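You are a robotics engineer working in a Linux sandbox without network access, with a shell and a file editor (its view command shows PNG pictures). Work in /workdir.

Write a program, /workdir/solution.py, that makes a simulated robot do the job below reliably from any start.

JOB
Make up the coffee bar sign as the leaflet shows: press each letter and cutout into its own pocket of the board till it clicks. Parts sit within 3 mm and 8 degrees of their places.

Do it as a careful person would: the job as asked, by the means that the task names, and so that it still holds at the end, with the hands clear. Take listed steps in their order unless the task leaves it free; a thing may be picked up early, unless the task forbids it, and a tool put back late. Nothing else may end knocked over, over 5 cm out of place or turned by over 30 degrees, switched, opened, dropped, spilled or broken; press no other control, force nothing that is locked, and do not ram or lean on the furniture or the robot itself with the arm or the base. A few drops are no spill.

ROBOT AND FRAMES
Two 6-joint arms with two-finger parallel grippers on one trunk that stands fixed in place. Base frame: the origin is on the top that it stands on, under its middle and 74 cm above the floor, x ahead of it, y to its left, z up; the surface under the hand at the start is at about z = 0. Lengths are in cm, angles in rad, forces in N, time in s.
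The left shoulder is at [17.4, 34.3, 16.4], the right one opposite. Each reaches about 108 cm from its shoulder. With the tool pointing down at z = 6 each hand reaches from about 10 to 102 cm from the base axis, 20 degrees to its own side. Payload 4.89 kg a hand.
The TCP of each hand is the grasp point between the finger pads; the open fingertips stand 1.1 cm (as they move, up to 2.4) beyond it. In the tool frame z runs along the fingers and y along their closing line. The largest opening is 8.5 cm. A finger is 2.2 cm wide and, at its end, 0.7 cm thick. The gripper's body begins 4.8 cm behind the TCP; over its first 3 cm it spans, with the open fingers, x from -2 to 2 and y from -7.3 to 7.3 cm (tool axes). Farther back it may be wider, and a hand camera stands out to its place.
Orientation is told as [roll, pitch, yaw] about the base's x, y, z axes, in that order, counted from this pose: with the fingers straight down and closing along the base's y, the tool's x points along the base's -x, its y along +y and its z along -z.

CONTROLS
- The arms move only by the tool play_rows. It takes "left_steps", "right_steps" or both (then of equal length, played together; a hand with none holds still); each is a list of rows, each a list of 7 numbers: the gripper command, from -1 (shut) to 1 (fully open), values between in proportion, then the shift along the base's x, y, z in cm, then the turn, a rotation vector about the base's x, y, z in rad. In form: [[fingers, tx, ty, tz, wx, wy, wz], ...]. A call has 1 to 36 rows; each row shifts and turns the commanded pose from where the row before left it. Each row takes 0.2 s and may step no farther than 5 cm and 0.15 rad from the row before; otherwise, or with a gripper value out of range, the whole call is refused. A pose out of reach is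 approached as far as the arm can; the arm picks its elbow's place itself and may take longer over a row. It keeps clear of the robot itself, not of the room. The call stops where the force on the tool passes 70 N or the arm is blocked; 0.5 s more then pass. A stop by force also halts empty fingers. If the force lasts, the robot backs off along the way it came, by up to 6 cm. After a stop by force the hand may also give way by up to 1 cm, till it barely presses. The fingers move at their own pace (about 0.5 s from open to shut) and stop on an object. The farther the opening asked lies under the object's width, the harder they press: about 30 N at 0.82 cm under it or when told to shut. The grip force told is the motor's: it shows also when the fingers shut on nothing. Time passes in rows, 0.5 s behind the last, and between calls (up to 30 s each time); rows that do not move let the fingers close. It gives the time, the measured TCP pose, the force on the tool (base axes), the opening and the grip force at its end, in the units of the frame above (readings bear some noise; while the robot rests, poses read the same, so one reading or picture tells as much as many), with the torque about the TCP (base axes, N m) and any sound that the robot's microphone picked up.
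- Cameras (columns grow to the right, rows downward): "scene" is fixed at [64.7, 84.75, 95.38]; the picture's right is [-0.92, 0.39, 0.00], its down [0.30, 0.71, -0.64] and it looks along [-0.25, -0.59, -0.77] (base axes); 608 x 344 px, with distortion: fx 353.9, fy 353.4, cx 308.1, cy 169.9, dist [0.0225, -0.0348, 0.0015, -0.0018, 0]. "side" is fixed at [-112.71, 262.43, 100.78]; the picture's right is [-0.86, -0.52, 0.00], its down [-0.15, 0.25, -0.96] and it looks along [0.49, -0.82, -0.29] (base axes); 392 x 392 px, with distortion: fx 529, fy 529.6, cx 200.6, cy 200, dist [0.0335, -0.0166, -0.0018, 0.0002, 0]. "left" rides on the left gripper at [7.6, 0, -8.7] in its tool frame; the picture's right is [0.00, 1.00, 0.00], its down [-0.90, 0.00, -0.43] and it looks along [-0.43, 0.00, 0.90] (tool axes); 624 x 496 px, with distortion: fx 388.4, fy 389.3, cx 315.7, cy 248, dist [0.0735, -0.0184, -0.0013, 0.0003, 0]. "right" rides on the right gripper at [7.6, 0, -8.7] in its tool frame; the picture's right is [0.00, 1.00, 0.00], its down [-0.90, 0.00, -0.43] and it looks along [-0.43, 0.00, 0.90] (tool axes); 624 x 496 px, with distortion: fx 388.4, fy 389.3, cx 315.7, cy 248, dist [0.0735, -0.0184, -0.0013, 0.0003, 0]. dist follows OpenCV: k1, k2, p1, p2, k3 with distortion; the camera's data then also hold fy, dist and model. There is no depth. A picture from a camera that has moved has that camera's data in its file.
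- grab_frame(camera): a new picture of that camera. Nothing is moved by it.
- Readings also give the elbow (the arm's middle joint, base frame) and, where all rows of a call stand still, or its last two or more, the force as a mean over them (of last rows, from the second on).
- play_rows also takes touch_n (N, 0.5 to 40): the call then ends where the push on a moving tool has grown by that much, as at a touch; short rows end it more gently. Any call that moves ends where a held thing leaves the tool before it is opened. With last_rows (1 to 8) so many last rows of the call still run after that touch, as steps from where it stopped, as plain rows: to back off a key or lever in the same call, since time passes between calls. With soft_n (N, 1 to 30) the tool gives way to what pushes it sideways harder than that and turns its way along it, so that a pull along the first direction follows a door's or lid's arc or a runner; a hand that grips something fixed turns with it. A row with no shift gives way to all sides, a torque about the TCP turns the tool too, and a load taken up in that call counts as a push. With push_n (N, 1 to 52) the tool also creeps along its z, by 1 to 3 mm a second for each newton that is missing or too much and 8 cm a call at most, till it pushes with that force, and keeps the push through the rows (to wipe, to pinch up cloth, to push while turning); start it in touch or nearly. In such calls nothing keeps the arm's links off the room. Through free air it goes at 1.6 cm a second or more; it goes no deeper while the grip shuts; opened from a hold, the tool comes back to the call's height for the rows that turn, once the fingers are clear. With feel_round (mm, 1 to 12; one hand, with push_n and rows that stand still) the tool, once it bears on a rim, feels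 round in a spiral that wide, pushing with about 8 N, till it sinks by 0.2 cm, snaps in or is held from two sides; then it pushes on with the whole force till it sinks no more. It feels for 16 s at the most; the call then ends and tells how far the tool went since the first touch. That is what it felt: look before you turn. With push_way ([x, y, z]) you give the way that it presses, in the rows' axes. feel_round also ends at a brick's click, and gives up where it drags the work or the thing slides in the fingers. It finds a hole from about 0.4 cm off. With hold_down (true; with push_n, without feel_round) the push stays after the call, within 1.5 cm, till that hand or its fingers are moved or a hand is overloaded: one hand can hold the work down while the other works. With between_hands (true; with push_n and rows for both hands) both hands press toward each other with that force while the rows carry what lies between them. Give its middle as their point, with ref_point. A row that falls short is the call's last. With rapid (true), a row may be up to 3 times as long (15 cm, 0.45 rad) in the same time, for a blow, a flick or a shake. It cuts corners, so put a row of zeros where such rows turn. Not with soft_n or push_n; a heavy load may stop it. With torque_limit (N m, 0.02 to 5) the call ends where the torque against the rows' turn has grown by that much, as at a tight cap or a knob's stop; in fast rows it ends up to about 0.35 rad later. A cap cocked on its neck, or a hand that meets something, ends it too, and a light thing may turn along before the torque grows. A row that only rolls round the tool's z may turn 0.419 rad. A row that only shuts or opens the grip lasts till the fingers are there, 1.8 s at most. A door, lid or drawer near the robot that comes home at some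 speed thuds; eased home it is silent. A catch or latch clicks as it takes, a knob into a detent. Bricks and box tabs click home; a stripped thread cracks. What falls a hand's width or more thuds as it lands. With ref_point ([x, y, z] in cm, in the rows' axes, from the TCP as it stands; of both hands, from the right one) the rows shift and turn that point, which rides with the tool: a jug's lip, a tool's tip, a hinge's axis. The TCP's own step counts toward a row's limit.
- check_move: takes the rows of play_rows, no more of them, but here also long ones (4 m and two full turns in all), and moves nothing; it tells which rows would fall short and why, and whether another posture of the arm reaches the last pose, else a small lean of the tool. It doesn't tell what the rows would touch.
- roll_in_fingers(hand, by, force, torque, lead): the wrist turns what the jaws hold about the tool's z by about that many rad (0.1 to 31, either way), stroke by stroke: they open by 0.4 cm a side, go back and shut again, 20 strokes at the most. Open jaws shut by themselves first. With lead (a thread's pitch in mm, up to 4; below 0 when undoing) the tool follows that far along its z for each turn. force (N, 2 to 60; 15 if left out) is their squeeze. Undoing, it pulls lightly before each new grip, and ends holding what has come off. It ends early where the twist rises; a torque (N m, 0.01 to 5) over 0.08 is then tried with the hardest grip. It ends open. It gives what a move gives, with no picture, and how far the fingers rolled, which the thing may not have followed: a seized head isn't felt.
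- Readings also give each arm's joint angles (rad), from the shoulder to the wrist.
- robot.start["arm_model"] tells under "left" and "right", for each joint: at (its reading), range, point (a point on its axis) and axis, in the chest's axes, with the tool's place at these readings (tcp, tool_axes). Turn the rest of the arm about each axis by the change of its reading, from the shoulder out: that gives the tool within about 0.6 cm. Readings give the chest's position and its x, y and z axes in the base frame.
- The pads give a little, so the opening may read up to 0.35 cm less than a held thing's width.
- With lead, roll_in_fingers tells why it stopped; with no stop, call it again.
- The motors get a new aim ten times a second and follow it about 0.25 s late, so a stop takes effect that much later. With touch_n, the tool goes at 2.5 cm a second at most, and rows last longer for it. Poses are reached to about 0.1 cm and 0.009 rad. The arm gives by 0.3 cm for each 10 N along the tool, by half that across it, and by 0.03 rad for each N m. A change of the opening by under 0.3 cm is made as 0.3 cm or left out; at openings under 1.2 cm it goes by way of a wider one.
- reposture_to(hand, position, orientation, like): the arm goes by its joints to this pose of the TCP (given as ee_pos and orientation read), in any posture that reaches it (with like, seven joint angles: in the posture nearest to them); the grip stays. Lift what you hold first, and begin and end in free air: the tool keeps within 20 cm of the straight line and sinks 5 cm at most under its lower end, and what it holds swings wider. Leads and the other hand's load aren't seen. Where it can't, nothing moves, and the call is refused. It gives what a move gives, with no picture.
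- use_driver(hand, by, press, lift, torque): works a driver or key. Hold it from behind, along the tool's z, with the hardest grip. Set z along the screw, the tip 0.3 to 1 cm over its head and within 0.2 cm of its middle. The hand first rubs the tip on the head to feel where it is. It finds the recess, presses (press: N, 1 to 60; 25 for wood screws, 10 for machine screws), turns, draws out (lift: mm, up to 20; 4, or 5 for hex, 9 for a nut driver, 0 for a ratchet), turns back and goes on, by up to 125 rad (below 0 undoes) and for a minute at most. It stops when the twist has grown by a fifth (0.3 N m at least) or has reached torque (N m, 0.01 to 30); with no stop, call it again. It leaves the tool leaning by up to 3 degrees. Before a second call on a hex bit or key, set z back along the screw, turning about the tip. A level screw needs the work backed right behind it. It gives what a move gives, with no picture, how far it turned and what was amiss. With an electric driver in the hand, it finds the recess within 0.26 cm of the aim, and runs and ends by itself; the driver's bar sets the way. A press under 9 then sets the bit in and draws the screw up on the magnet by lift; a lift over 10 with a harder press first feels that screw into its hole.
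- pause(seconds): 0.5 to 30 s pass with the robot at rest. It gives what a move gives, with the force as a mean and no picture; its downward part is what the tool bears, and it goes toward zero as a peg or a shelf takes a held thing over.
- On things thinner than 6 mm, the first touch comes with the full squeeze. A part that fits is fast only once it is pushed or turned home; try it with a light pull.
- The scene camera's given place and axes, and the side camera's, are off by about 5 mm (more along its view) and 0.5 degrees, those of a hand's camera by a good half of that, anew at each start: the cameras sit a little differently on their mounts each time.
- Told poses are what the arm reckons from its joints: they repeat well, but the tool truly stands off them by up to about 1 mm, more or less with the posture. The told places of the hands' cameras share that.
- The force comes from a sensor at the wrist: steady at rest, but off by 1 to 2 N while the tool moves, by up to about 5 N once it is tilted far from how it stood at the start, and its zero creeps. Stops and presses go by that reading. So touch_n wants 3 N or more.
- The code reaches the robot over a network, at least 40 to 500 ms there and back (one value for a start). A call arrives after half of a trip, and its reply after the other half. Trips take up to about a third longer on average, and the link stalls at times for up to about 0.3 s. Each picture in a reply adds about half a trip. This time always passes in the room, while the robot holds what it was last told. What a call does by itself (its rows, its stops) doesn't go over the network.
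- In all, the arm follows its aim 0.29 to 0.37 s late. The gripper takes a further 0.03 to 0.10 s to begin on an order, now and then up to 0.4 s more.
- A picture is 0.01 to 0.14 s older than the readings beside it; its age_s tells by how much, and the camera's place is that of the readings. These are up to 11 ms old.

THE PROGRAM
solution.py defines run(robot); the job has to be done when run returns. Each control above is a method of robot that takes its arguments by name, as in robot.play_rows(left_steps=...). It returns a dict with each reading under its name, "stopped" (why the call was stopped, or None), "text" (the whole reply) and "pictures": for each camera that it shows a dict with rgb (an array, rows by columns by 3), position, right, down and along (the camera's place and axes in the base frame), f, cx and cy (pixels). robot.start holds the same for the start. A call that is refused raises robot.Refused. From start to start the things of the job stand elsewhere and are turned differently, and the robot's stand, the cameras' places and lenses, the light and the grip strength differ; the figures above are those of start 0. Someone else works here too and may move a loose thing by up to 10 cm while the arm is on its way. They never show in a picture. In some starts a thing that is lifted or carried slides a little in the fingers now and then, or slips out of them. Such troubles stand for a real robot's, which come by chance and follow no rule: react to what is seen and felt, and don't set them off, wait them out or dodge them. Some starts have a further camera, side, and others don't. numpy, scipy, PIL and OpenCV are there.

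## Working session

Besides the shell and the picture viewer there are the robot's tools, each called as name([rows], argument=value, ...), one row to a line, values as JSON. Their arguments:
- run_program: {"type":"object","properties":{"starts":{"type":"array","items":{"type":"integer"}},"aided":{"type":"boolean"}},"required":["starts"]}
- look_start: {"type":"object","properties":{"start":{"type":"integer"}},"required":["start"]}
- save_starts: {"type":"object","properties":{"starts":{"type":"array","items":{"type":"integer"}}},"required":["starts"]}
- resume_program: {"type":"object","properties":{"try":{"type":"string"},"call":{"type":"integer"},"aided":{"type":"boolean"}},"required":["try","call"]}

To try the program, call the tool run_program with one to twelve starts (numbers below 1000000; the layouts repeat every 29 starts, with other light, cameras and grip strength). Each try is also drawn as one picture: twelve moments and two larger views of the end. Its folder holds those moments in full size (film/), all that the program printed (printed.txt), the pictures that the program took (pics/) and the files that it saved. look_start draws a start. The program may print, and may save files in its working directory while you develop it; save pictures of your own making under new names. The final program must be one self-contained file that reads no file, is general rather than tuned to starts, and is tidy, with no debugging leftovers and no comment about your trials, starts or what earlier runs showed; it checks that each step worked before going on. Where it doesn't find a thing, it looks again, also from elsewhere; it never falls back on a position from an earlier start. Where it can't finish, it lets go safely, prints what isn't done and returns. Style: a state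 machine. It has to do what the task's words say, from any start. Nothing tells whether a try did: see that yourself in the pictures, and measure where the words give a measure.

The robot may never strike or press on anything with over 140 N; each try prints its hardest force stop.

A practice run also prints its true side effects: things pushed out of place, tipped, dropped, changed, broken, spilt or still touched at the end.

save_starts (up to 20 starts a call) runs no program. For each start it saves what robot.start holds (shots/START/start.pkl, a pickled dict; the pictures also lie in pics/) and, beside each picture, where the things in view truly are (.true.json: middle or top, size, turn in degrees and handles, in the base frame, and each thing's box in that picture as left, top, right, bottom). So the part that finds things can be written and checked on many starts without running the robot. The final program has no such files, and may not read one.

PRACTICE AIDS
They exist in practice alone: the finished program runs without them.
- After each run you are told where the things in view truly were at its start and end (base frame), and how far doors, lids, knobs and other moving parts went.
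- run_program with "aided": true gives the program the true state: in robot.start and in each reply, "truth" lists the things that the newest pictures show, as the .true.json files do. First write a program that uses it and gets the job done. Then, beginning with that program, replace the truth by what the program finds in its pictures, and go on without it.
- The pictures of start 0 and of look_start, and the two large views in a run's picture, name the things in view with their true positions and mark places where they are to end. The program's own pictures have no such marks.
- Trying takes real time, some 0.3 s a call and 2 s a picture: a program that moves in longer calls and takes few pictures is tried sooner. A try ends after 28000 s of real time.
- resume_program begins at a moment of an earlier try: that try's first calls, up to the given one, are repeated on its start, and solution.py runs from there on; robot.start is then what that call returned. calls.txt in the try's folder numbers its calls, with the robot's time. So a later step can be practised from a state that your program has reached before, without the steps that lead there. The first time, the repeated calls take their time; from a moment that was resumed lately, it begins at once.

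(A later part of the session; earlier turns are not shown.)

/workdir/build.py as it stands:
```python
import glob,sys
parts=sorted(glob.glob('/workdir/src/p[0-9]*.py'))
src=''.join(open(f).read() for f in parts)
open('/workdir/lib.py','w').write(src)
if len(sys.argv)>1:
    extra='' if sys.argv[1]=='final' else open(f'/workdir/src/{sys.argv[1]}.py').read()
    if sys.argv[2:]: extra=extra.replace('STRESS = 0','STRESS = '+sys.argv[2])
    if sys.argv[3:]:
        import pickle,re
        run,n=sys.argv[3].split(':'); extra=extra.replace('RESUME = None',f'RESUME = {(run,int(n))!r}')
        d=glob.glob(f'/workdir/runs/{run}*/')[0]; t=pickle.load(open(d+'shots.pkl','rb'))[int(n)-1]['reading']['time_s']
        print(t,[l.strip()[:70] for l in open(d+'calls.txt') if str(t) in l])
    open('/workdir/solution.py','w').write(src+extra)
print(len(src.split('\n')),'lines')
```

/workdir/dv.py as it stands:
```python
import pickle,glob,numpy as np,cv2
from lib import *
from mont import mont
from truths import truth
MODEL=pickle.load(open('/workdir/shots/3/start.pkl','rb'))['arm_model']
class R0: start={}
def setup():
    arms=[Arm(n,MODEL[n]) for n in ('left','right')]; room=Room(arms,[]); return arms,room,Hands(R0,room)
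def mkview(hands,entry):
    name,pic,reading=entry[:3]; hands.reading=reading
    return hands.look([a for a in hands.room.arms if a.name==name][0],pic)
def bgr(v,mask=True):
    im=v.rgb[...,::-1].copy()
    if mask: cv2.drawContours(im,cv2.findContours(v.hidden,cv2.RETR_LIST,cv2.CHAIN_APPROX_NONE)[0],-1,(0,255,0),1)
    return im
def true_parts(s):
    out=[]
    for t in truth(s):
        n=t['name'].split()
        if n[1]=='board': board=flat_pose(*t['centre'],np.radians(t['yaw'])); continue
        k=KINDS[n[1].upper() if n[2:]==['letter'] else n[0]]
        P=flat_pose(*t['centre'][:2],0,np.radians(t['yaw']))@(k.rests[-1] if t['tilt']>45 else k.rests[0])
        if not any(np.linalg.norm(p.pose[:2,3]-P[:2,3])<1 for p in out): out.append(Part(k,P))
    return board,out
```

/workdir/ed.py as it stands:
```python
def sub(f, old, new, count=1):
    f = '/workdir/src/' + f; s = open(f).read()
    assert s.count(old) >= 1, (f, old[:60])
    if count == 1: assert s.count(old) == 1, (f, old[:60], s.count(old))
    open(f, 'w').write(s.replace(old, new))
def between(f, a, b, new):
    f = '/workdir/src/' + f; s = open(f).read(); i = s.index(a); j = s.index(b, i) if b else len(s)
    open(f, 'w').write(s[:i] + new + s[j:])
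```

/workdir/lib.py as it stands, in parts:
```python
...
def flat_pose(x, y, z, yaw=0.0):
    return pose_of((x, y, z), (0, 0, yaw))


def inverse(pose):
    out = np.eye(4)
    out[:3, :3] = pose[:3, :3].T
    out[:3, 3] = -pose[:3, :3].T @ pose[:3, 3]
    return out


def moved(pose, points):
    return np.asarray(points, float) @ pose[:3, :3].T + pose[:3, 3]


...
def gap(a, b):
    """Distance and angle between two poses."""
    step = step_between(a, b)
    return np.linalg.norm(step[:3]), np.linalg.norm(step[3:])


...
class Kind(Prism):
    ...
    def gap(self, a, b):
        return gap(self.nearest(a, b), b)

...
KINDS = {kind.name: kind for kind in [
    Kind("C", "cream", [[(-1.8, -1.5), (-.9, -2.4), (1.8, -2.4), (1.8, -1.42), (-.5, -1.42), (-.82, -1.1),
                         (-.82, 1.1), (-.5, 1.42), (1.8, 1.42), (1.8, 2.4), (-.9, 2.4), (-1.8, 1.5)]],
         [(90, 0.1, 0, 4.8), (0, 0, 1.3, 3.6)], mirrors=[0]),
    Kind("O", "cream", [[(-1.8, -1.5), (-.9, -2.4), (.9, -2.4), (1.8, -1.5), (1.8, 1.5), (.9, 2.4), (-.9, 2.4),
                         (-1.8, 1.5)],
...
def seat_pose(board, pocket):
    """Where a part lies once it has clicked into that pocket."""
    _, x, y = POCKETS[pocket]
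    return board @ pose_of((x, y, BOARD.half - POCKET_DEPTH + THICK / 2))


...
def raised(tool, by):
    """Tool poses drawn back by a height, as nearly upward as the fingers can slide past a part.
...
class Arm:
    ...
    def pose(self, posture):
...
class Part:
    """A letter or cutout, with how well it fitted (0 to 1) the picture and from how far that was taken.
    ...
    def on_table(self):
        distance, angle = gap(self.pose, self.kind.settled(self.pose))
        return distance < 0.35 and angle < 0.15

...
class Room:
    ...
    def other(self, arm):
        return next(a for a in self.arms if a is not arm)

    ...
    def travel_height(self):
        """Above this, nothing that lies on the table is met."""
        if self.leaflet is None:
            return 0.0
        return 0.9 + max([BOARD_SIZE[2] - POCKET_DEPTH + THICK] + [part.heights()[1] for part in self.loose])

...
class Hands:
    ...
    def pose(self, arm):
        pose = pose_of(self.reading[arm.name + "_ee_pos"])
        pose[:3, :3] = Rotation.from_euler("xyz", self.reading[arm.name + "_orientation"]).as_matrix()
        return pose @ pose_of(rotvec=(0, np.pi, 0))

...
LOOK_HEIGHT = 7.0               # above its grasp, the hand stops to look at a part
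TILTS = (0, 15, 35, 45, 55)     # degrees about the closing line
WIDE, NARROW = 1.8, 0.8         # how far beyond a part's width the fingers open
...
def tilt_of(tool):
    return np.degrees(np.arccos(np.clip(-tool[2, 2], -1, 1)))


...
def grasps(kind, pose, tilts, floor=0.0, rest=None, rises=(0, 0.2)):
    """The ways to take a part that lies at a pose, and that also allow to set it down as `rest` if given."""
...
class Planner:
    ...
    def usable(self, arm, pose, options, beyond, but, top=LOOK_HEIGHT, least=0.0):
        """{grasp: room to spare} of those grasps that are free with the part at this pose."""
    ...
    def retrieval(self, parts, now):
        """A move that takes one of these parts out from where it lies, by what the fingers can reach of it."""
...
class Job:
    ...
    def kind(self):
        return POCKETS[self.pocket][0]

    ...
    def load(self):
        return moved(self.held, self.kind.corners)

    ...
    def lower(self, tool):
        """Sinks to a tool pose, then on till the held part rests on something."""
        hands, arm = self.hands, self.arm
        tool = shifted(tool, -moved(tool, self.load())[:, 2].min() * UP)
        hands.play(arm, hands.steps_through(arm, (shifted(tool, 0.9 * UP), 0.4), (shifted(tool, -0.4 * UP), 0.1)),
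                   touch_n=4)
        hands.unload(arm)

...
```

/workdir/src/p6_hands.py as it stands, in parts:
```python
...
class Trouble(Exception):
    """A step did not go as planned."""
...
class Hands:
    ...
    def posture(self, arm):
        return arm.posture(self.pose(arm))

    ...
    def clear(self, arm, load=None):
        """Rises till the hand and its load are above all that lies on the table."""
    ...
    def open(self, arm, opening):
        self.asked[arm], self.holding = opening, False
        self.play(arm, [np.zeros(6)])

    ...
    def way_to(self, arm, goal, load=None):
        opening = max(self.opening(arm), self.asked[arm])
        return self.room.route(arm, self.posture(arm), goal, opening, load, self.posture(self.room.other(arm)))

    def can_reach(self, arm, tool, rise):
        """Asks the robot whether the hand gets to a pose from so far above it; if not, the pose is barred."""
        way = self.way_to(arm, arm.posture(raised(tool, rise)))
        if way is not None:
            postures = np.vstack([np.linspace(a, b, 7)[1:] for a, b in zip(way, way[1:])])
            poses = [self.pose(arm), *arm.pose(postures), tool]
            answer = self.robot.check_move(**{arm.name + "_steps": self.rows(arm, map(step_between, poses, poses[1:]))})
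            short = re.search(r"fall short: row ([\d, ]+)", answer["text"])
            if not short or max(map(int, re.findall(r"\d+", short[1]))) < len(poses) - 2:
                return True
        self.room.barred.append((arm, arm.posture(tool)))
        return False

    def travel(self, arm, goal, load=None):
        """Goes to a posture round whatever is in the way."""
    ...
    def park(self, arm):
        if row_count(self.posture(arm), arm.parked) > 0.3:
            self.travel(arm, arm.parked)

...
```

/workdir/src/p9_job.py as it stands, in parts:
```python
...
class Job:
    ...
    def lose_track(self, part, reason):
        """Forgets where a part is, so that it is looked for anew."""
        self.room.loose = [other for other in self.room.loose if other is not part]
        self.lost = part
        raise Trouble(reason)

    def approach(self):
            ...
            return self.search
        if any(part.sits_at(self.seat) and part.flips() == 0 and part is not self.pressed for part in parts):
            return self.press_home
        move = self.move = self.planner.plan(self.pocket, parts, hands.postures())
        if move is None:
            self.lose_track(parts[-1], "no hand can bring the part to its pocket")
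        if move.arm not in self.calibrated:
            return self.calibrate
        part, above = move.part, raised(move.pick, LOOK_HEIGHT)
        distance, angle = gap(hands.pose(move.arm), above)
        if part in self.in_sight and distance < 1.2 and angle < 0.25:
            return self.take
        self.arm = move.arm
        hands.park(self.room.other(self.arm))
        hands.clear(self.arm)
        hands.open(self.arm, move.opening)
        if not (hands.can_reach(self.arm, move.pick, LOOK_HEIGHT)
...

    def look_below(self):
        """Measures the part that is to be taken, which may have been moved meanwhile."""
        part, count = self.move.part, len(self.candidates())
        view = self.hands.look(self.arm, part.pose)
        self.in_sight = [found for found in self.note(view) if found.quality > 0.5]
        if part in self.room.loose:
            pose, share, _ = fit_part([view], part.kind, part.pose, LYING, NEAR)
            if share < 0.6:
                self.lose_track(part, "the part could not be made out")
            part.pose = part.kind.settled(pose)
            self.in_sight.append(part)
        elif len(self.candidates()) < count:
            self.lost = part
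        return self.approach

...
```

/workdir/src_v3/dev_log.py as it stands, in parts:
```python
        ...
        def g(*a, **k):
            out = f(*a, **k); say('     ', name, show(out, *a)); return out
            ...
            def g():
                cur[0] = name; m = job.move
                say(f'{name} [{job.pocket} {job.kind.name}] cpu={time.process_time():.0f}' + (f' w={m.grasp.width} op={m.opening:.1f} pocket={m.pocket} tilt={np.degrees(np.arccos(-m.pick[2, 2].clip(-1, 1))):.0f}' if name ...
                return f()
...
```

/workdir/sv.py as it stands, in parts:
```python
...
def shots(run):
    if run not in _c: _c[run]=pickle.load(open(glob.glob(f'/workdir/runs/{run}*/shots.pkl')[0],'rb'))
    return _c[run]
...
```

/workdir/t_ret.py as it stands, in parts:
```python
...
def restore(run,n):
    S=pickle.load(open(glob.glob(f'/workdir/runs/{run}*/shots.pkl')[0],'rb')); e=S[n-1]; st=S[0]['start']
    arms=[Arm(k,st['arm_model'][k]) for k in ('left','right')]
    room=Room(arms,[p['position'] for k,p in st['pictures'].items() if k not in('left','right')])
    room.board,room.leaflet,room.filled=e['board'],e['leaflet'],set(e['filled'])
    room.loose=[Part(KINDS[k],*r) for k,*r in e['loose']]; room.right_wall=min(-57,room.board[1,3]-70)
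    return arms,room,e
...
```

View /workdir/v/see.png

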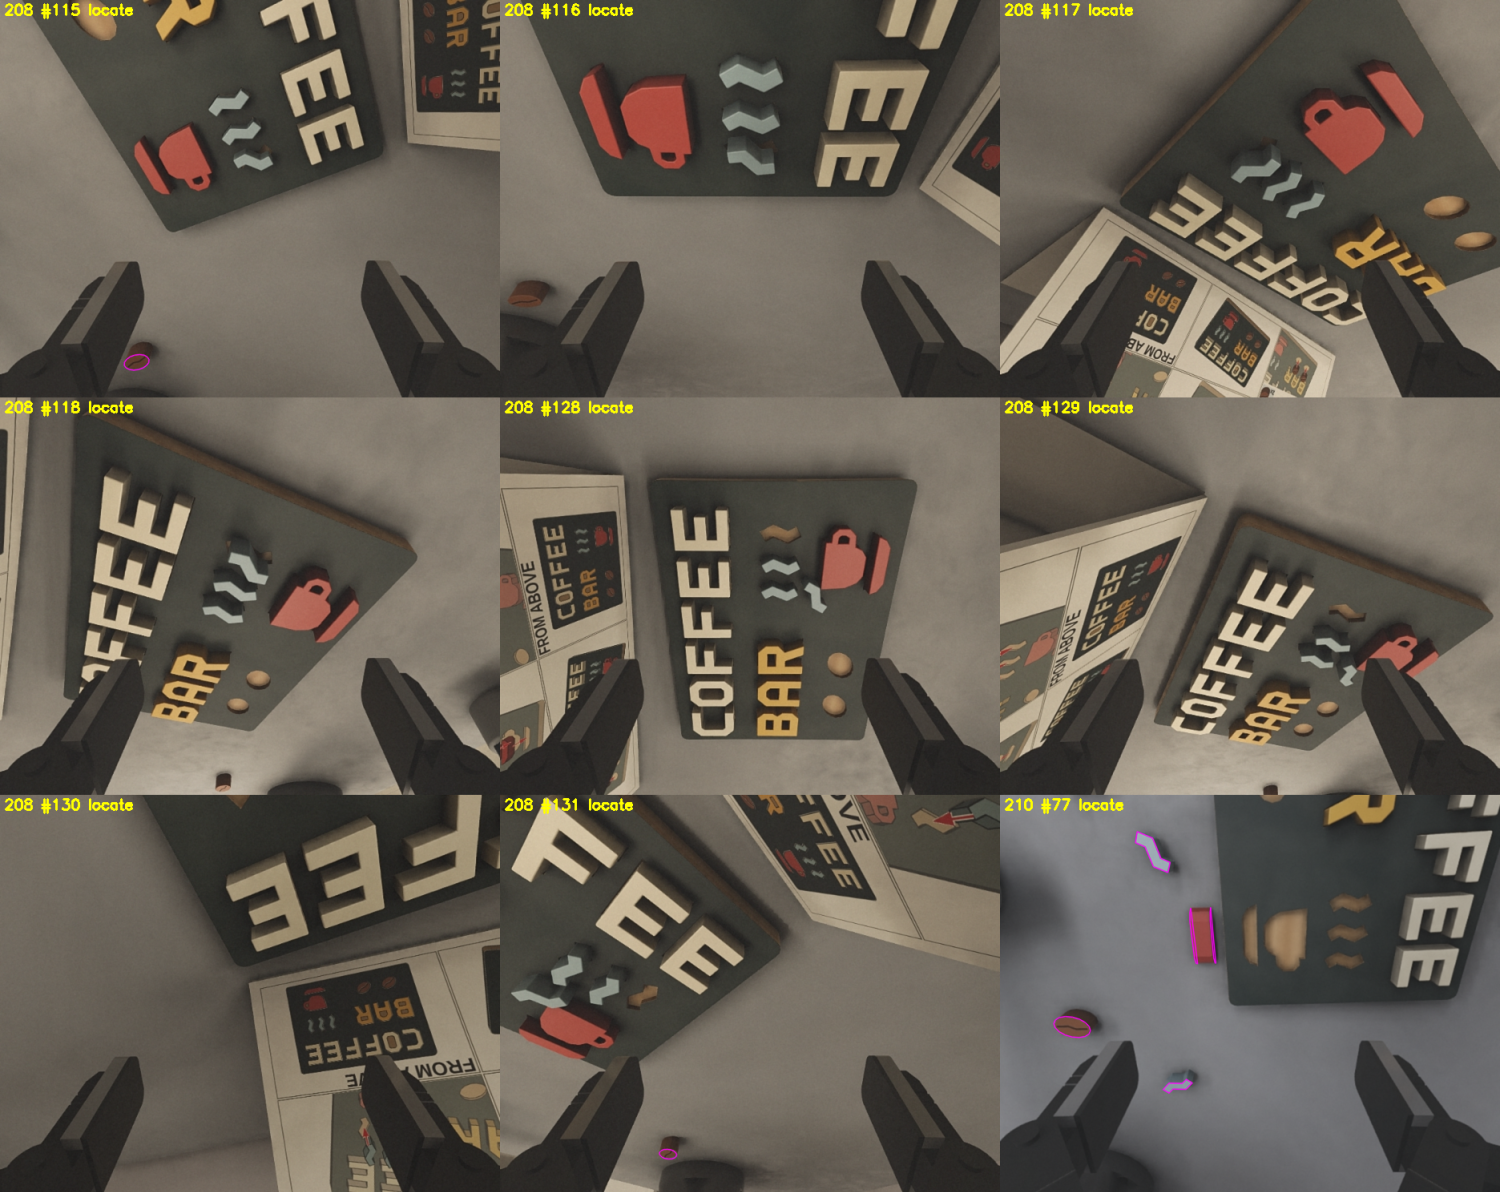

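```bash
cd /workdir && awk '/look #118 /{p=1} /look #120 /{p=0} p' runs/032_start208/log.txt | grep -c BARRED; awk '/look #118 /{p=1} /look #120 /{p=0} p' runs/032_start208/log.txt | grep BARRED | awk '{print $2, int(substr($3,2)/4)*4, int($4/4)*4}' | sort | uniq -c | sort -rn | head -20; grep -c check_move runs/032_start208/calls.txt;  awk '/look #118 /{p=1} /look #120 /{p=0} p' runs/032_start208/log.txt | grep -v -e BARRED -e ^approach | cut -c1-200 | head -20
cat > t_tmp.py <<'EOF'
from t_ret import *
arms,room,e=restore('032_start210',78)
pl=Planner(room); part=[p for p in room.loose if p.kind.name=='saucer'][0]; now={a:a.parked for a in arms}
options=grasps(part.kind,part.pose,TILTS,rises=np.arange(0,2.1,.2))
for arm in arms:
    for beyond in (NARROW,.5):
        u=pl.usable(arm,part.pose,options,beyond,part,least=-2)
        print(arm.name,beyond,sorted({(g.width,round(tilt_of(part.pose@g.tool)),round(g.cost),round(float(s),2)) for g,s in u.items()},key=lambda x:-x[3])[:10])
print(moved(inverse(room.board),moved(part.pose,part.kind.corners)).round(2))
print(pl.retrieval([part],now))
EOF
python t_tmp.py
```

```text
680
     31 left 20 0
     29 left 32 -24
     28 left 16 8
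     27 right 44 -24
     26 right 48 -24
     26 right 20 0
     24 left 36 -28
     22 left 48 -24
     22 left 32 -28
     22 left 24 -20
     21 left 44 -24
     20 right 32 -24
     20 right 16 8
     20 left 36 -16
     19 left 16 0
     18 right 44 -28
     18 right 36 -16
     18 right 24 -20
     18 left 44 -28
     16 left 36 -20
752
   look #118 left
      fit_board [-0.032, 0.016, 0.006, -0.001, -0.002, -0.001] 0.89 625
   play l n=19  t=797.0 at [36.68, -8.64, 14.74] F=[-0.2, -0.4, -0.3] op=8.52  
   look #119 left
      fit_board [0.002, 0.031, 0.031, -0.001, 0.001, -0.001] 0.87 356
      stray_place [39.64, -9.12, 2.6]
      find_stray q=0.31 [39.0, -8.91, 3.33] tilt 65 yaw 49 table=False seat=False true []
   play l n=1  t=802.4 at [36.67, -8.65, 14.73] F=[-0.3, -0.6, -0.2] op=3.29  
   play l n=1  t=803.9 at [36.67, -8.65, 14.73] F=[-0.1, -0.5, -0.4] op=3.29  
   play l n=1  t=805.5 at [36.67, -8.65, 14.73] F=[-0.1, -0.6, -0.2] op=3.29  
   play l n=1  t=807.1 at [36.67, -8.65, 14.73] F=[-0.1, -0.4, 0.0] op=3.29  
   play l n=1  t=808.7 at [36.67, -8.65, 14.73] F=[0.0, -0.4, -0.4] op=3.29  
   play l n=1  t=810.4 at [36.67, -8.65, 14.73] F=[-0.2, -0.6, -0.5] op=3.29  
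   play l n=1  t=812.0 at [36.67, -8.65, 14.73] F=[0.0, -0.6, -0.2] op=3.29  
   play l n=1  t=813.8 at [36.67, -8.65, 14.73] F=[-0.1, -0.4, -0.1] op=3.29  
   play l n=1  t=815.5 at [36.67, -8.65, 14.73] F=[-0.1, -0.6, -0.2] op=3.29  
   play l n=1  t=817.4 at [36.67, -8.65, 14.73] F=[-0.2, -0.6, -0.3] op=3.29  
   play l n=1  t=819.1 at [36.67, -8.65, 14.73] F=[-0.2, -0.6, -0.2] op=3.29  
   play l n=1  t=820.7 at [36.67, -8.65, 14.73] F=[-0.1, -0.4, -0.3] op=3.29  
   play l n=1  t=822.2 at [36.67, -8.65, 14.73] F=[0.1, -0.4, 0.0] op=3.29  
left 0.8 [(1.2, 45, 79, 0.77), (1.2, 55, 85, 0.43), (1.2, 35, 46, 0.3), (1.2, 55, 56, 0.26), (1.2, 55, 54, 0.25), (1.2, 35, 62, 0.24), (1.2, 45, 42, 0.21), (1.2, 45, 38, 0.15), (1.2, 55, 65, 0.12), (1.2, 35, 28, 0.1)]
left 0.5 [(1.2, 45, 79, 0.79), (1.2, 55, 85, 0.45), (1.2, 35, 46, 0.3), (1.2, 35, 62, 0.27), (1.2, 55, 56, 0.26), (1.2, 55, 54, 0.25), (1.2, 45, 42, 0.21), (1.2, 45, 38, 0.15), (1.2, 55, 65, 0.14), (1.2, 35, 28, 0.1)]
right 0.8 [(1.2, 45, 79, -0.27), (1.2, 55, 85, -0.33), (1.2, 35, 62, -0.33), (1.2, 45, 62, -0.47), (1.2, 55, 65, -0.53), (1.2, 35, 46, -0.53), (1.2, 45, 42, -0.67), (1.2, 55, 56, -0.73), (1.2, 35, 28, -0.73), (1.2, 55, 52, -0.87)]
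right 0.5 [(1.2, 45, 79, -0.27), (1.2, 55, 85, -0.33), (1.2, 35, 62, -0.33), (1.2, 45, 62, -0.47), (1.2, 55, 65, -0.53), (1.2, 35, 46, -0.53), (1.2, 45, 42, -0.67), (1.2, 55, 56, -0.73), (1.2, 35, 28, -0.73), (1.2, 55, 54, -0.86)]
[[-49.8    1.09   1.  ]
 [-49.38   0.54   1.  ]
 [-48.51   0.22   1.  ]
 [-45.05   1.24   1.  ]
 [-44.49   1.97   1.  ]
 [-44.43   2.67   1.  ]
 [-49.8    1.09  -0.9 ]
 [-49.38   0.54  -0.9 ]
 [-48.51   0.22  -0.9 ]
 [-45.05   1.24  -0.9 ]
 [-44.49   1.97  -0.9 ]
 [-44.43   2.67  -0.9 ]]
<lib.Move object at 0x7f906349d350>
```

```bash
cd /workdir && cat > t_tmp.py <<'EOF'
from t_ret import *
arms,room,e=restore('032_start210',78)
k=KINDS['saucer']; print([(p.kind.name,p.pose[:2,3].round(),round(p.quality,2)) for p in room.loose])
part=Part(k,flat_pose(22.7,-5,0,np.radians(-88))@k.rests[-1]); room.loose.append(part)
pl=Planner(room); now={a:a.parked for a in arms}
options=grasps(part.kind,part.pose,TILTS,rises=np.arange(0,2.1,.2))
for arm in arms:
    for beyond in (NARROW,.5):
        u=pl.usable(arm,part.pose,options,beyond,part,least=-2)
        print(arm.name,beyond,sorted({(g.width,round(tilt_of(part.pose@g.tool)),round(g.cost),round(float(s),2)) for g,s in u.items()},key=lambda x:-x[3])[:8])
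print(sorted({(g.width,round(tilt_of(part.pose@g.tool))) for g in options}))
print(moved(inverse(room.board),moved(part.pose,part.kind.corners)).round(2)[:,1])
print(pl.retrieval([part],now))
EOF
python t_tmp.py
```

```text
[('steam', array([14.,  8.]), np.float64(0.71)), ('bean', array([32., 35.]), np.float64(0.75)), ('cup', array([38., 50.]), np.float64(0.69)), ('saucer', array([35., 51.]), np.float64(0.4)), ('steam', array([19.,  2.]), np.float64(0.67)), ('steam', array([ 19., -22.]), np.float64(0.85)), ('bean', array([  9., -14.]), np.float64(0.74))]
left 0.8 [(5.6, 0, 44, 0.76), (5.6, 15, 44, 0.72), (5.6, 15, 44, 0.7), (5.6, 45, 74, 0.68), (5.6, 35, 43, 0.58), (5.6, 0, 30, 0.56), (5.6, 45, 56, 0.54), (5.6, 15, 30, 0.52)]
left 0.5 [(5.6, 0, 44, 0.76), (5.6, 15, 44, 0.72), (5.6, 45, 74, 0.68), (5.6, 35, 43, 0.58), (5.6, 0, 30, 0.56), (5.6, 45, 56, 0.54), (5.6, 15, 30, 0.52), (5.6, 35, 59, 0.43)]
right 0.8 [(5.6, 35, 59, 0.78), (5.6, 0, 44, 0.76), (5.6, 15, 44, 0.72), (5.6, 15, 44, 0.7), (5.6, 45, 74, 0.68), (5.6, 35, 43, 0.58), (5.6, 0, 30, 0.56), (5.6, 45, 56, 0.54)]
right 0.5 [(5.6, 35, 59, 0.78), (5.6, 0, 44, 0.76), (5.6, 15, 44, 0.72), (5.6, 45, 74, 0.68), (5.6, 35, 43, 0.58), (5.6, 0, 30, 0.56), (5.6, 45, 56, 0.54), (5.6, 15, 30, 0.52)]
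[(1.9, 0), (1.9, 15), (1.9, 35), (1.9, 45), (1.9, 55), (5.6, 0), (5.6, 15), (5.6, 35), (5.6, 45), (5.6, 55)]
[-14.73 -14.73 -14.74 -14.77 -14.77 -14.78 -12.83 -12.83 -12.84 -12.87
 -12.87 -12.88]
<lib.Move object at 0x7fd5d52139d0>
```

```bash
cd /workdir && python - <<'EOF'
from ed import *
between('p9_job.py','''        part, above = move.part, raised(move.pick, LOOK_HEIGHT)''','''    def look_below(self):''','''        part, high = move.part, self.room.travel_height() + 0.3
        above = raised(move.pick, max(LOOK_HEIGHT, high))
        distance, angle = gap(hands.pose(move.arm), above)
        if part in self.in_sight and distance < 1.2 and angle < 0.25:
            return self.take
        self.arm = move.arm
        hands.park(self.room.other(self.arm))
        hands.clear(self.arm)
        hands.open(self.arm, move.opening)
        if not (hands.can_reach(self.arm, move.pick, above)
                and hands.can_reach(self.arm, move.place, raised(move.place, high))):
            if len(self.room.barred) % 12 == 0:
                raise Trouble("the arms cannot get to the part or its place")
            return self.approach
        self.looks += 1
        if self.looks > 5:
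            self.lose_track(part, "the part could not be made out")
        hands.travel(self.arm, self.arm.posture(above))
        if not part.on_table() or part in self.in_sight and self.looks > 2:
            return self.take
        return self.look_below

''')
sub('p6_hands.py','''    def can_reach(self, arm, tool, rise):
        """Asks the robot whether the hand gets to a pose from so far above it; if not, the pose is barred."""
        way = self.way_to(arm, arm.posture(raised(tool, rise)))''','''    def can_reach(self, arm, tool, above):
        """Asks the robot whether the hand gets to a pose from one above it; if not, the pose is barred."""
        way = self.way_to(arm, arm.posture(above))''')
EOF
cat ed.py; python build.py dev_log 1.0; grep -n "def look_below" -B4 src/p9_job.py
```

```text
def sub(f, old, new, count=1):
    f = '/workdir/src/' + f; s = open(f).read()
    assert s.count(old) >= 1, (f, old[:60])
    if count == 1: assert s.count(old) == 1, (f, old[:60], s.count(old))
    open(f, 'w').write(s.replace(old, new))
def between(f, a, b, new):
    f = '/workdir/src/' + f; s = open(f).read(); i = s.index(a); j = s.index(b, i) if b else len(s)
    open(f, 'w').write(s[:i] + new + s[j:])
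2192 lines
269-        if not part.on_table() or part in self.in_sight and self.looks > 2:
270-            return self.take
271-        return self.look_below
272-
273:    def look_below(self):
```

run_program(starts=[211,212,213,214,215], aided=true)

```text
start 211: the program ran to its end; ended at 1861 s after 1086 calls; force stops 0; side effects: none; picture: runs/033_start211/film.png
truly, at the start (base frame, cm): sign board middle [37.1, -3.6, 0.9], turned 177.0 degrees; cream c letter middle [56.6, 31.3, 1.0], turned -128.0 degrees; cream o letter middle [28.9, -22.0, 1.0], turned 70.0 degrees; cream f letter middle [7.8, -27.4, 1.0], turned -130.0 degrees; cream f letter middle [10.7, 17.4, 1.0], turned 30.0 degrees; cream e letter middle [29.1, 30.4, 1.0], turned -78.0 degrees; cream e letter middle [43.7, 16.0, 1.0], turned -128.0 degrees; yellow b letter middle [20.5, -44.4, 1.0], turned -85.0 degrees; yellow a letter middle [55.2, -42.6, 1.0], turned 95.0 degrees; yellow r letter middle [40.5, -29.8, 1.0], turned 18.0 degrees; cup cutout middle [39.5, 41.3, 1.0], turned -6.0 degrees; saucer cutout middle [37.3, 13.8, 0.6], turned -92.0 degrees; steam cutout middle [46.7, -21.8, 1.0], turned 154.0 degrees; steam cutout middle [15.6, -8.7, 1.0], turned -158.0 degrees; steam cutout middle [50.5, 19.0, 1.0], turned -175.0 degrees; bean cutout middle [8.1, 25.9, 1.0], turned 63.0 degrees
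truly, at the end (base frame, cm): sign board middle [37.3, -3.9, 0.9], turned 177.0 degrees; cream c letter middle [48.4, -11.8, 2.3], turned 177.0 degrees; cream o letter middle [43.8, -11.5, 2.3], turned -4.0 degrees; cream f letter middle [39.2, -11.2, 2.3], turned 176.0 degrees; cream f letter middle [34.6, -10.9, 2.3], turned 176.0 degrees; cream e letter middle [25.4, -10.4, 2.3], turned 177.0 degrees; cream e letter middle [30.0, -10.6, 2.3], turned 177.0 degrees; yellow b letter middle [48.8, -4.2, 2.3], turned 177.0 degrees; yellow a letter middle [44.2, -3.9, 2.3], turned 177.0 degrees; yellow r letter middle [39.7, -3.6, 2.3], turned 177.0 degrees; cup cutout middle [28.9, 2.4, 2.3], turned 177.0 degrees; saucer cutout middle [29.7, 5.7, 2.3], turned 176.0 degrees; steam cutout middle [29.1, -3.4, 2.3], turned 177.0 degrees; steam cutout middle [31.8, -3.5, 2.3], turned 177.0 degrees; steam cutout middle [38.0, -8.8, 2.8], turned 175.0 degrees; bean cutout middle [41.8, 3.2, 2.3], turned 177.0 degrees
t=82 #14 C: the part slipped from the fingers
t=180 #26 O: the part slipped from the fingers
t=297 #42 F: the part slipped from the fingers
t=422 #59 F: the part slipped from the fingers
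t=526 #71 E: the part slipped from the fingers
t=574 #79 E: the part slipped from the fingers
t=701 #94 B: the part slipped from the fingers
t=813 #106 A: the part slipped from the fingers
t=912 #118 R: the part slipped from the fingers
t=1040 #133 saucer: the part slipped from the fingers
t=1114 #144 cup: the part slipped from the fingers
t=1214 #156 steam: the part slipped from the fingers
t=1306 #168 steam: the part slipped from the fingers
t=1420 #194 steam: the part was not found
t=1513 #216 steam: the part was not found
t=1602 #238 steam: the part was not found
t=1626 #241 bean: the part slipped from the fingers
t=1741 #256 bean: the part slipped from the fingers
t=1775 #261 bean: the part slipped from the fingers
Not done: the steam of pocket 14; the part was not found.
15 of 16 parts are seated.
robot time 1861.4 pictures 273 cpu 192

start 212: the program ran to its end; ended at 2414 s after 1258 calls; force stops 0; side effects: none; picture: runs/033_start212/film.png
truly, at the start (base frame, cm): sign board middle [34.7, 22.5, 0.9], turned -90.0 degrees; cream c letter middle [18.6, 16.0, 1.0], turned 128.0 degrees; cream o letter middle [28.2, -3.9, 1.0], turned -51.0 degrees; cream f letter middle [8.4, -11.9, 1.0], turned 18.0 degrees; cream f letter middle [49.9, 51.9, 1.0], turned -136.0 degrees; cream e letter middle [14.0, 57.4, 1.0], turned -136.0 degrees; cream e letter middle [38.9, 53.2, 1.0], turned -162.0 degrees; yellow b letter middle [40.3, -2.4, 1.0], turned 104.0 degrees; yellow a letter middle [53.6, -18.1, 1.0], turned -81.0 degrees; yellow r letter middle [37.3, -11.0, 1.0], turned 172.0 degrees; cup cutout middle [36.3, 43.1, 1.0], turned 145.0 degrees; saucer cutout middle [28.1, 55.2, 0.6], turned -145.0 degrees; steam cutout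 middle [19.5, -12.2, 1.0], turned -175.0 degrees; steam cutout middle [11.6, 13.1, 1.0], turned 145.0 degrees; steam cutout middle [45.8, 62.9, 1.0], turned -72.0 degrees; bean cutout middle [23.2, 44.1, 1.0], turned 171.0 degrees
truly, at the end (base frame, cm): sign board middle [34.8, 22.5, 0.9], turned -90.0 degrees; cream c letter middle [42.0, 34.0, 2.3], turned -90.0 degrees; cream o letter middle [42.0, 29.4, 2.3], turned -90.0 degrees; cream f letter middle [42.0, 20.2, 2.3], turned -90.0 degrees; cream f letter middle [42.0, 24.8, 2.3], turned -90.0 degrees; cream e letter middle [42.0, 11.0, 2.3], turned -90.0 degrees; cream e letter middle [42.0, 15.6, 2.3], turned -90.0 degrees; yellow b letter middle [34.4, 34.0, 2.3], turned -90.0 degrees; yellow a letter middle [34.4, 29.4, 2.4], turned -91.0 degrees; yellow r letter middle [34.4, 24.8, 2.4], turned -91.0 degrees; cup cutout middle [29.0, 13.7, 2.3], turned -91.0 degrees; saucer cutout middle [25.7, 14.3, 2.3], turned -91.0 degrees; steam cutout middle [34.8, 17.0, 2.3], turned -90.0 degrees; steam cutout middle [34.8, 11.6, 2.3], turned 90.0 degrees; steam cutout middle [34.8, 14.3, 2.3], turned -90.0 degrees; bean cutout middle [27.5, 26.5, 2.3], turned 90.0 degrees
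t=106 #17 C: the part slipped from the fingers
t=204 #29 O: the part slipped from the fingers
t=257 #37 F: the part slipped from the fingers
t=391 #52 F: the part slipped from the fingers
t=496 #64 E: the part slipped from the fingers
t=644 #84 E: the part slipped from the fingers
t=743 #96 B: the part slipped from the fingers
t=848 #108 A: the part slipped from the fingers
t=951 #130 A: the part was not found
t=1057 #152 A: the part was not found
t=1163 #174 A: the part was not found
t=1186 #177 R: the part slipped from the fingers
t=1303 #199 R: the part was not found
t=1416 #221 R: the part was not found
t=1531 #243 R: the part was not found
t=1582 #249 saucer: the part slipped from the fingers
t=1723 #265 cup: the part slipped from the fingers
t=1830 #277 steam: the part slipped from the fingers
t=1946 #289 steam: the part slipped from the fingers
t=2041 #301 steam: the part slipped from the fingers
t=2158 #316 bean: the part slipped from the fingers
t=2322 #334 bean: the part slipped from the fingers
Not done: the A of pocket 8; the part was not found.
Not done: the R of pocket 9; the part was not found.
14 of 16 parts are seated.
robot time 2413.7 pictures 345 cpu 270

start 213: the program ran to its end; ended at 2040 s after 1071 calls; force stops 0; side effects: none; picture: runs/033_start213/film.png
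truly, at the start (base frame, cm): sign board middle [31.0, -17.8, 0.9], turned -2.0 degrees; cream c letter middle [45.7, 30.6, 1.0], turned -38.0 degrees; cream o letter middle [36.1, -37.7, 1.0], turned 78.0 degrees; cream f letter middle [26.3, -59.3, 1.0], turned 164.0 degrees; cream f letter middle [57.9, 18.6, 1.0], turned 85.0 degrees; cream e letter middle [45.7, 3.3, 1.0], turned 85.0 degrees; cream e letter middle [19.5, 14.1, 1.0], turned -48.0 degrees; yellow b letter middle [50.5, -54.2, 1.0], turned 39.0 degrees; yellow a letter middle [27.1, -47.1, 1.0], turned -162.0 degrees; yellow r letter middle [18.1, -65.2, 1.0], turned 62.0 degrees; cup cutout middle [29.7, 22.5, 1.0], turned 50.0 degrees; saucer cutout middle [50.6, 10.9, 0.6], turned 150.0 degrees; steam cutout middle [37.8, -69.7, 1.0], turned 30.0 degrees; steam cutout middle [11.9, -54.2, 1.0], turned -162.0 degrees; steam cutout middle [38.7, 0.2, 1.0], turned -104.0 degrees; bean cutout middle [21.2, -1.0, 1.0], turned -43.0 degrees
truly, at the end (base frame, cm): sign board middle [31.1, -17.8, 0.9], turned -2.0 degrees; cream c letter middle [19.8, -10.3, 2.3], turned -2.0 degrees; cream o letter middle [24.4, -10.4, 2.3], turned -2.0 degrees; cream f letter middle [33.6, -10.7, 2.3], turned -2.0 degrees; cream f letter middle [29.0, -10.6, 2.3], turned -2.0 degrees; cream e letter middle [38.2, -10.8, 2.3], turned -2.0 degrees; cream e letter middle [42.8, -10.9, 2.3], turned -2.0 degrees; yellow b letter middle [19.6, -17.9, 2.3], turned -2.0 degrees; yellow a letter middle [24.2, -18.0, 2.3], turned -2.0 degrees; yellow r letter middle [28.8, -18.2, 2.3], turned -2.0 degrees; cup cutout middle [39.7, -23.9, 2.3], turned -2.0 degrees; saucer cutout middle [39.0, -27.1, 2.3], turned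 -2.0 degrees; steam cutout middle [42.0, -18.1, 2.3], turned -2.0 degrees; steam cutout middle [39.3, -18.1, 2.3], turned -2.0 degrees; steam cutout middle [36.6, -18.0, 2.3], turned 178.0 degrees; bean cutout middle [26.9, -25.0, 2.3], turned -1.0 degrees
t=70 #10 C: the part slipped from the fingers
t=195 #25 O: the part slipped from the fingers
t=303 #37 F: the part slipped from the fingers
t=423 #49 F: the part slipped from the fingers
t=511 #61 E: the part slipped from the fingers
t=622 #73 E: the part slipped from the fingers
t=729 #85 B: the part slipped from the fingers
t=880 #100 A: the part slipped from the fingers
t=1012 #112 R: the part slipped from the fingers
t=1152 #127 saucer: the part slipped from the fingers
t=1246 #137 saucer: the part did not click
t=1393 #150 cup: the part slipped from the fingers
t=1461 #158 steam: the part slipped from the fingers
t=1581 #170 steam: the part slipped from the fingers
t=1709 #186 steam: the part slipped from the fingers
t=1806 #198 bean: the part slipped from the fingers
t=1904 #210 bean: the part slipped from the fingers
16 of 16 parts are seated.
robot time 2040.1 pictures 225 cpu 179

start 214: the program ran to its end; ended at 3758 s after 1742 calls; force stops 1, the hardest at 70 N; side effects: none; picture: runs/033_start214/film.png
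truly, at the start (base frame, cm): sign board middle [22.0, 16.8, 0.9], turned 180.0 degrees; cream c letter middle [35.4, 61.3, 1.0], turned -28.0 degrees; cream o letter middle [41.2, -0.8, 1.0], turned 48.0 degrees; cream f letter middle [48.6, -12.2, 1.0], turned 135.0 degrees; cream f letter middle [12.7, 56.2, 1.0], turned -12.0 degrees; cream e letter middle [30.6, 52.5, 1.0], turned -101.0 degrees; cream e letter middle [21.5, 38.1, 1.0], turned -154.0 degrees; yellow b letter middle [34.4, -11.6, 1.0], turned -93.0 degrees; yellow a letter middle [28.9, -25.7, 1.0], turned 66.0 degrees; yellow r letter middle [17.4, -1.1, 1.0], turned -160.0 degrees; cup cutout middle [42.9, 43.3, 1.0], turned -91.0 degrees; saucer cutout middle [39.8, 34.2, 0.6], turned -124.0 degrees; steam cutout middle [8.8, -6.2, 1.0], turned -84.0 degrees; steam cutout middle [26.1, 0.7, 1.0], turned -61.0 degrees; steam cutout middle [21.6, 71.2, 1.0], turned -30.0 degrees; bean cutout middle [47.3, 68.4, 1.0], turned -72.0 degrees
truly, at the end (base frame, cm): sign board middle [21.9, 17.7, 0.9], turned -177.0 degrees; cream c letter middle [33.8, 11.2, 2.3], turned -176.0 degrees; cream o letter middle [29.2, 11.0, 2.3], turned 4.0 degrees; cream f letter middle [24.6, 10.7, 2.3], turned -177.0 degrees; cream f letter middle [20.0, 10.4, 2.3], turned -176.0 degrees; cream e letter middle [15.5, 10.1, 2.3], turned -176.0 degrees; cream e letter middle [10.9, 9.9, 2.3], turned -177.0 degrees; yellow b letter middle [33.4, 18.8, 2.3], turned -176.0 degrees; yellow a letter middle [28.8, 18.5, 2.3], turned -177.0 degrees; yellow r letter middle [24.2, 18.3, 2.4], turned -177.0 degrees; cup cutout middle [12.8, 23.0, 2.3], turned -177.0 degrees; saucer cutout middle [36.2, -7.3, 0.6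], turned 0.0 degrees; steam cutout middle [11.0, 17.1, 2.3], turned 3.0 degrees; steam cutout middle [16.4, 17.4, 2.3], turned 2.0 degrees; steam cutout middle [13.7, 17.2, 2.3], turned 3.0 degrees; bean cutout middle [31.5, 25.6, 2.3], turned -175.0 degrees
t=112 #17 C: the part slipped from the fingers
t=218 #29 O: the part slipped from the fingers
t=320 #41 F: the part slipped from the fingers
t=487 #60 F: the part slipped from the fingers
t=551 #68 E: the part slipped from the fingers
t=708 #86 E: the part slipped from the fingers
t=772 #94 B: the part slipped from the fingers
t=893 #106 A: the part slipped from the fingers
t=998 #118 R: the part slipped from the fingers
t=1115 #140 R: the part was not found
t=1232 #162 R: the part was not found
t=1352 #184 R: the part was not found
t=1407 #190 saucer: the part slipped from the fingers
t=1583 #207 saucer: no grasp was found that suits the pocket
t=1777 #224 saucer: no grasp was found that suits the pocket
t=1949 #240 saucer: no grasp was found that suits the pocket
t=2138 #257 saucer: no grasp was found that suits the pocket
t=2299 #272 saucer: no grasp was found that suits the pocket
t=2486 #288 saucer: no grasp was found that suits the pocket
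t=2738 #307 saucer: no grasp was found that suits the pocket
t=2946 #324 saucer: no grasp was found that suits the pocket
t=2971 #327 cup: the part slipped from the fingers
t=3090 #339 steam: the part slipped from the fingers
t=3152 #347 steam: the part slipped from the fingers
t=3282 #362 steam: the part slipped from the fingers
t=3396 #376 bean: the part slipped from the fingers
t=3434 #381 bean: the part slipped from the fingers
t=3474 #386 bean: the part slipped from the fingers
t=3512 #391 bean: the part slipped from the fingers
t=3584 #401 bean: the pocket could not be made out
t=3674 #413 bean: the part slipped from the fingers
Not done: the R of pocket 9; the part was not found.
Not done: the saucer of pocket 10; no grasp was found that suits the pocket.
14 of 16 parts are seated.
robot time 3757.4 pictures 423 cpu 738

start 215: the program ran to its end; ended at 2110 s after 1106 calls; force stops 0; side effects: none; picture: runs/033_start215/film.png
truly, at the start (base frame, cm): sign board middle [26.6, 9.6, 0.9], turned 99.0 degrees; cream c letter middle [47.0, 35.4, 1.0], turned -60.0 degrees; cream o letter middle [16.2, -32.6, 1.0], turned -90.0 degrees; cream f letter middle [3.8, -15.2, 1.0], turned -39.0 degrees; cream f letter middle [37.1, 37.1, 1.0], turned -32.0 degrees; cream e letter middle [26.4, 32.2, 1.0], turned 49.0 degrees; cream e letter middle [26.3, 58.1, 1.0], turned 143.0 degrees; yellow b letter middle [42.1, -39.8, 1.0], turned 58.0 degrees; yellow a letter middle [61.4, -18.7, 1.0], turned -10.0 degrees; yellow r letter middle [29.6, -14.3, 1.0], turned 102.0 degrees; cup cutout middle [28.1, 45.5, 1.0], turned -98.0 degrees; saucer cutout middle [47.0, 13.8, 0.6], turned 152.0 degrees; steam cutout middle [52.5, -17.3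, 1.0], turned 135.0 degrees; steam cutout middle [46.2, -27.6, 1.0], turned -29.0 degrees; steam cutout middle [38.8, 54.8, 1.0], turned 144.0 degrees; bean cutout middle [52.8, 2.0, 1.0], turned -57.0 degrees
truly, at the end (base frame, cm): sign board middle [26.7, 9.5, 0.9], turned 99.0 degrees; cream c letter middle [21.4, -3.0, 2.3], turned 100.0 degrees; cream o letter middle [20.7, 1.6, 2.3], turned -81.0 degrees; cream f letter middle [19.2, 10.6, 2.3], turned 99.0 degrees; cream f letter middle [19.9, 6.1, 2.3], turned 99.0 degrees; cream e letter middle [17.7, 19.7, 2.3], turned 99.0 degrees; cream e letter middle [18.4, 15.2, 2.3], turned 99.0 degrees; yellow b letter middle [29.0, -2.0, 2.5], turned 99.0 degrees; yellow a letter middle [28.2, 2.8, 2.3], turned 100.0 degrees; yellow r letter middle [27.4, 7.3, 2.3], turned 99.0 degrees; cup cutout middle [31.0, 19.2, 2.3], turned 99.0 degrees; saucer cutout middle [34.3, 19.1, 2.3], turned 99.0 degrees; steam cutout middle [25.3, 17.6, 2.3], turned 99.0 degrees; steam cutout middle [24.9, 20.3, 2.3], turned 99.0 degrees; steam cutout middle [25.8, 15.0, 2.3], turned 99.0 degrees; bean cutout middle [34.5, 6.8, 2.3], turned -77.0 degrees
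t=67 #10 C: the part slipped from the fingers
t=211 #28 O: the part slipped from the fingers
t=285 #37 O: the part did not click
t=418 #50 F: the part slipped from the fingers
t=559 #65 F: the part slipped from the fingers
t=627 #73 E: the part slipped from the fingers
t=758 #88 E: the part slipped from the fingers
t=860 #100 B: the part slipped from the fingers
t=973 #122 B: the part was not found
t=1098 #144 B: the part was not found
t=1226 #166 B: the part was not found
t=1250 #169 A: the part slipped from the fingers
t=1361 #181 R: the part slipped from the fingers
t=1496 #196 saucer: the part slipped from the fingers
t=1654 #214 cup: the part slipped from the fingers
t=1748 #226 steam: the part slipped from the fingers
t=1802 #234 steam: the part slipped from the fingers
t=1904 #246 steam: the part slipped from the fingers
t=2018 #258 bean: the part slipped from the fingers
t=2066 #266 bean: the part slipped from the fingers
Not done: the B of pocket 7; the part was not found.
15 of 16 parts are seated.
robot time 2110.2 pictures 273 cpu 220
```

```bash
cd /workdir && cat > mk_cases.py <<'EOF'
import re,glob,pickle,sys,numpy as np
from lib import *
cases=[]
for d in sorted(glob.glob('runs/0[2-9]*_start*')):
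    try: L=open(d+'/log.txt').read(); 
    except: continue
    if 'find_stray' not in L: continue
    S=pickle.load(open(d+'/shots.pkl','rb'))
    if not S or not S[0].get('truth') or 'loose' not in S[0] or 'kind' not in S[0]: continue
    last=None
    for blk in re.split(r'\n(?=\S)',L):
        if not blk.startswith('locate'): continue
        ns=list(map(int,re.findall(r'look #(\d+)',blk)))
        if len(ns)<5: continue
        e=S[ns[-1]-1]; k=KINDS[e['kind']]
        ts={tuple(t['centre']):t for n in ns for t in S[n-1]['truth'] if k.name.lower() in t['name'].lower().split()[:2]}.values()
        seats=[seat_pose(e['board'],i)[:3,3] for i in e['filled']]+[p[1][:3,3] for p in e['loose']]
        ts=[t for t in ts if all(np.linalg.norm(s-t['centre'])>0.8 for s in seats)]
        if not ts: continue
        t=min(ts,key=lambda t:np.linalg.norm(np.array(t['centre'])-e['board'][:3,3]))
        if last is not None and np.allclose(last,t['centre'],atol=.1): continue
        last=t['centre']
        cases.append(dict(run=d[5:],ns=ns,kind=k.name,true=t,shots=[S[n-1] for n in ns],q=re.findall(r'q=(\S+)',blk)))
print(len(cases),{r:sum(c['run']==r for c in cases) for r in sorted({c['run'] for c in cases})}); print(cases[0]['true'])
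pickle.dump(cases,open('cases.pkl','wb'))
EOF
python mk_cases.py; ls -la cases.pkl
```

```text
70 {'033_start211': 12, '033_start212': 15, '033_start213': 13, '033_start214': 17, '033_start215': 13}
{'name': 'cream c letter', 'centre': [41.5, -13.6, 2.8], 'size': [3.6, 4.8, 1.9], 'yaw': 178.0, 'tilt': 0, 'foot_top_z': [1.8, 3.7]}
-rw-r--r-- 1 agent agent 143282407 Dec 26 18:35 cases.pkl
```

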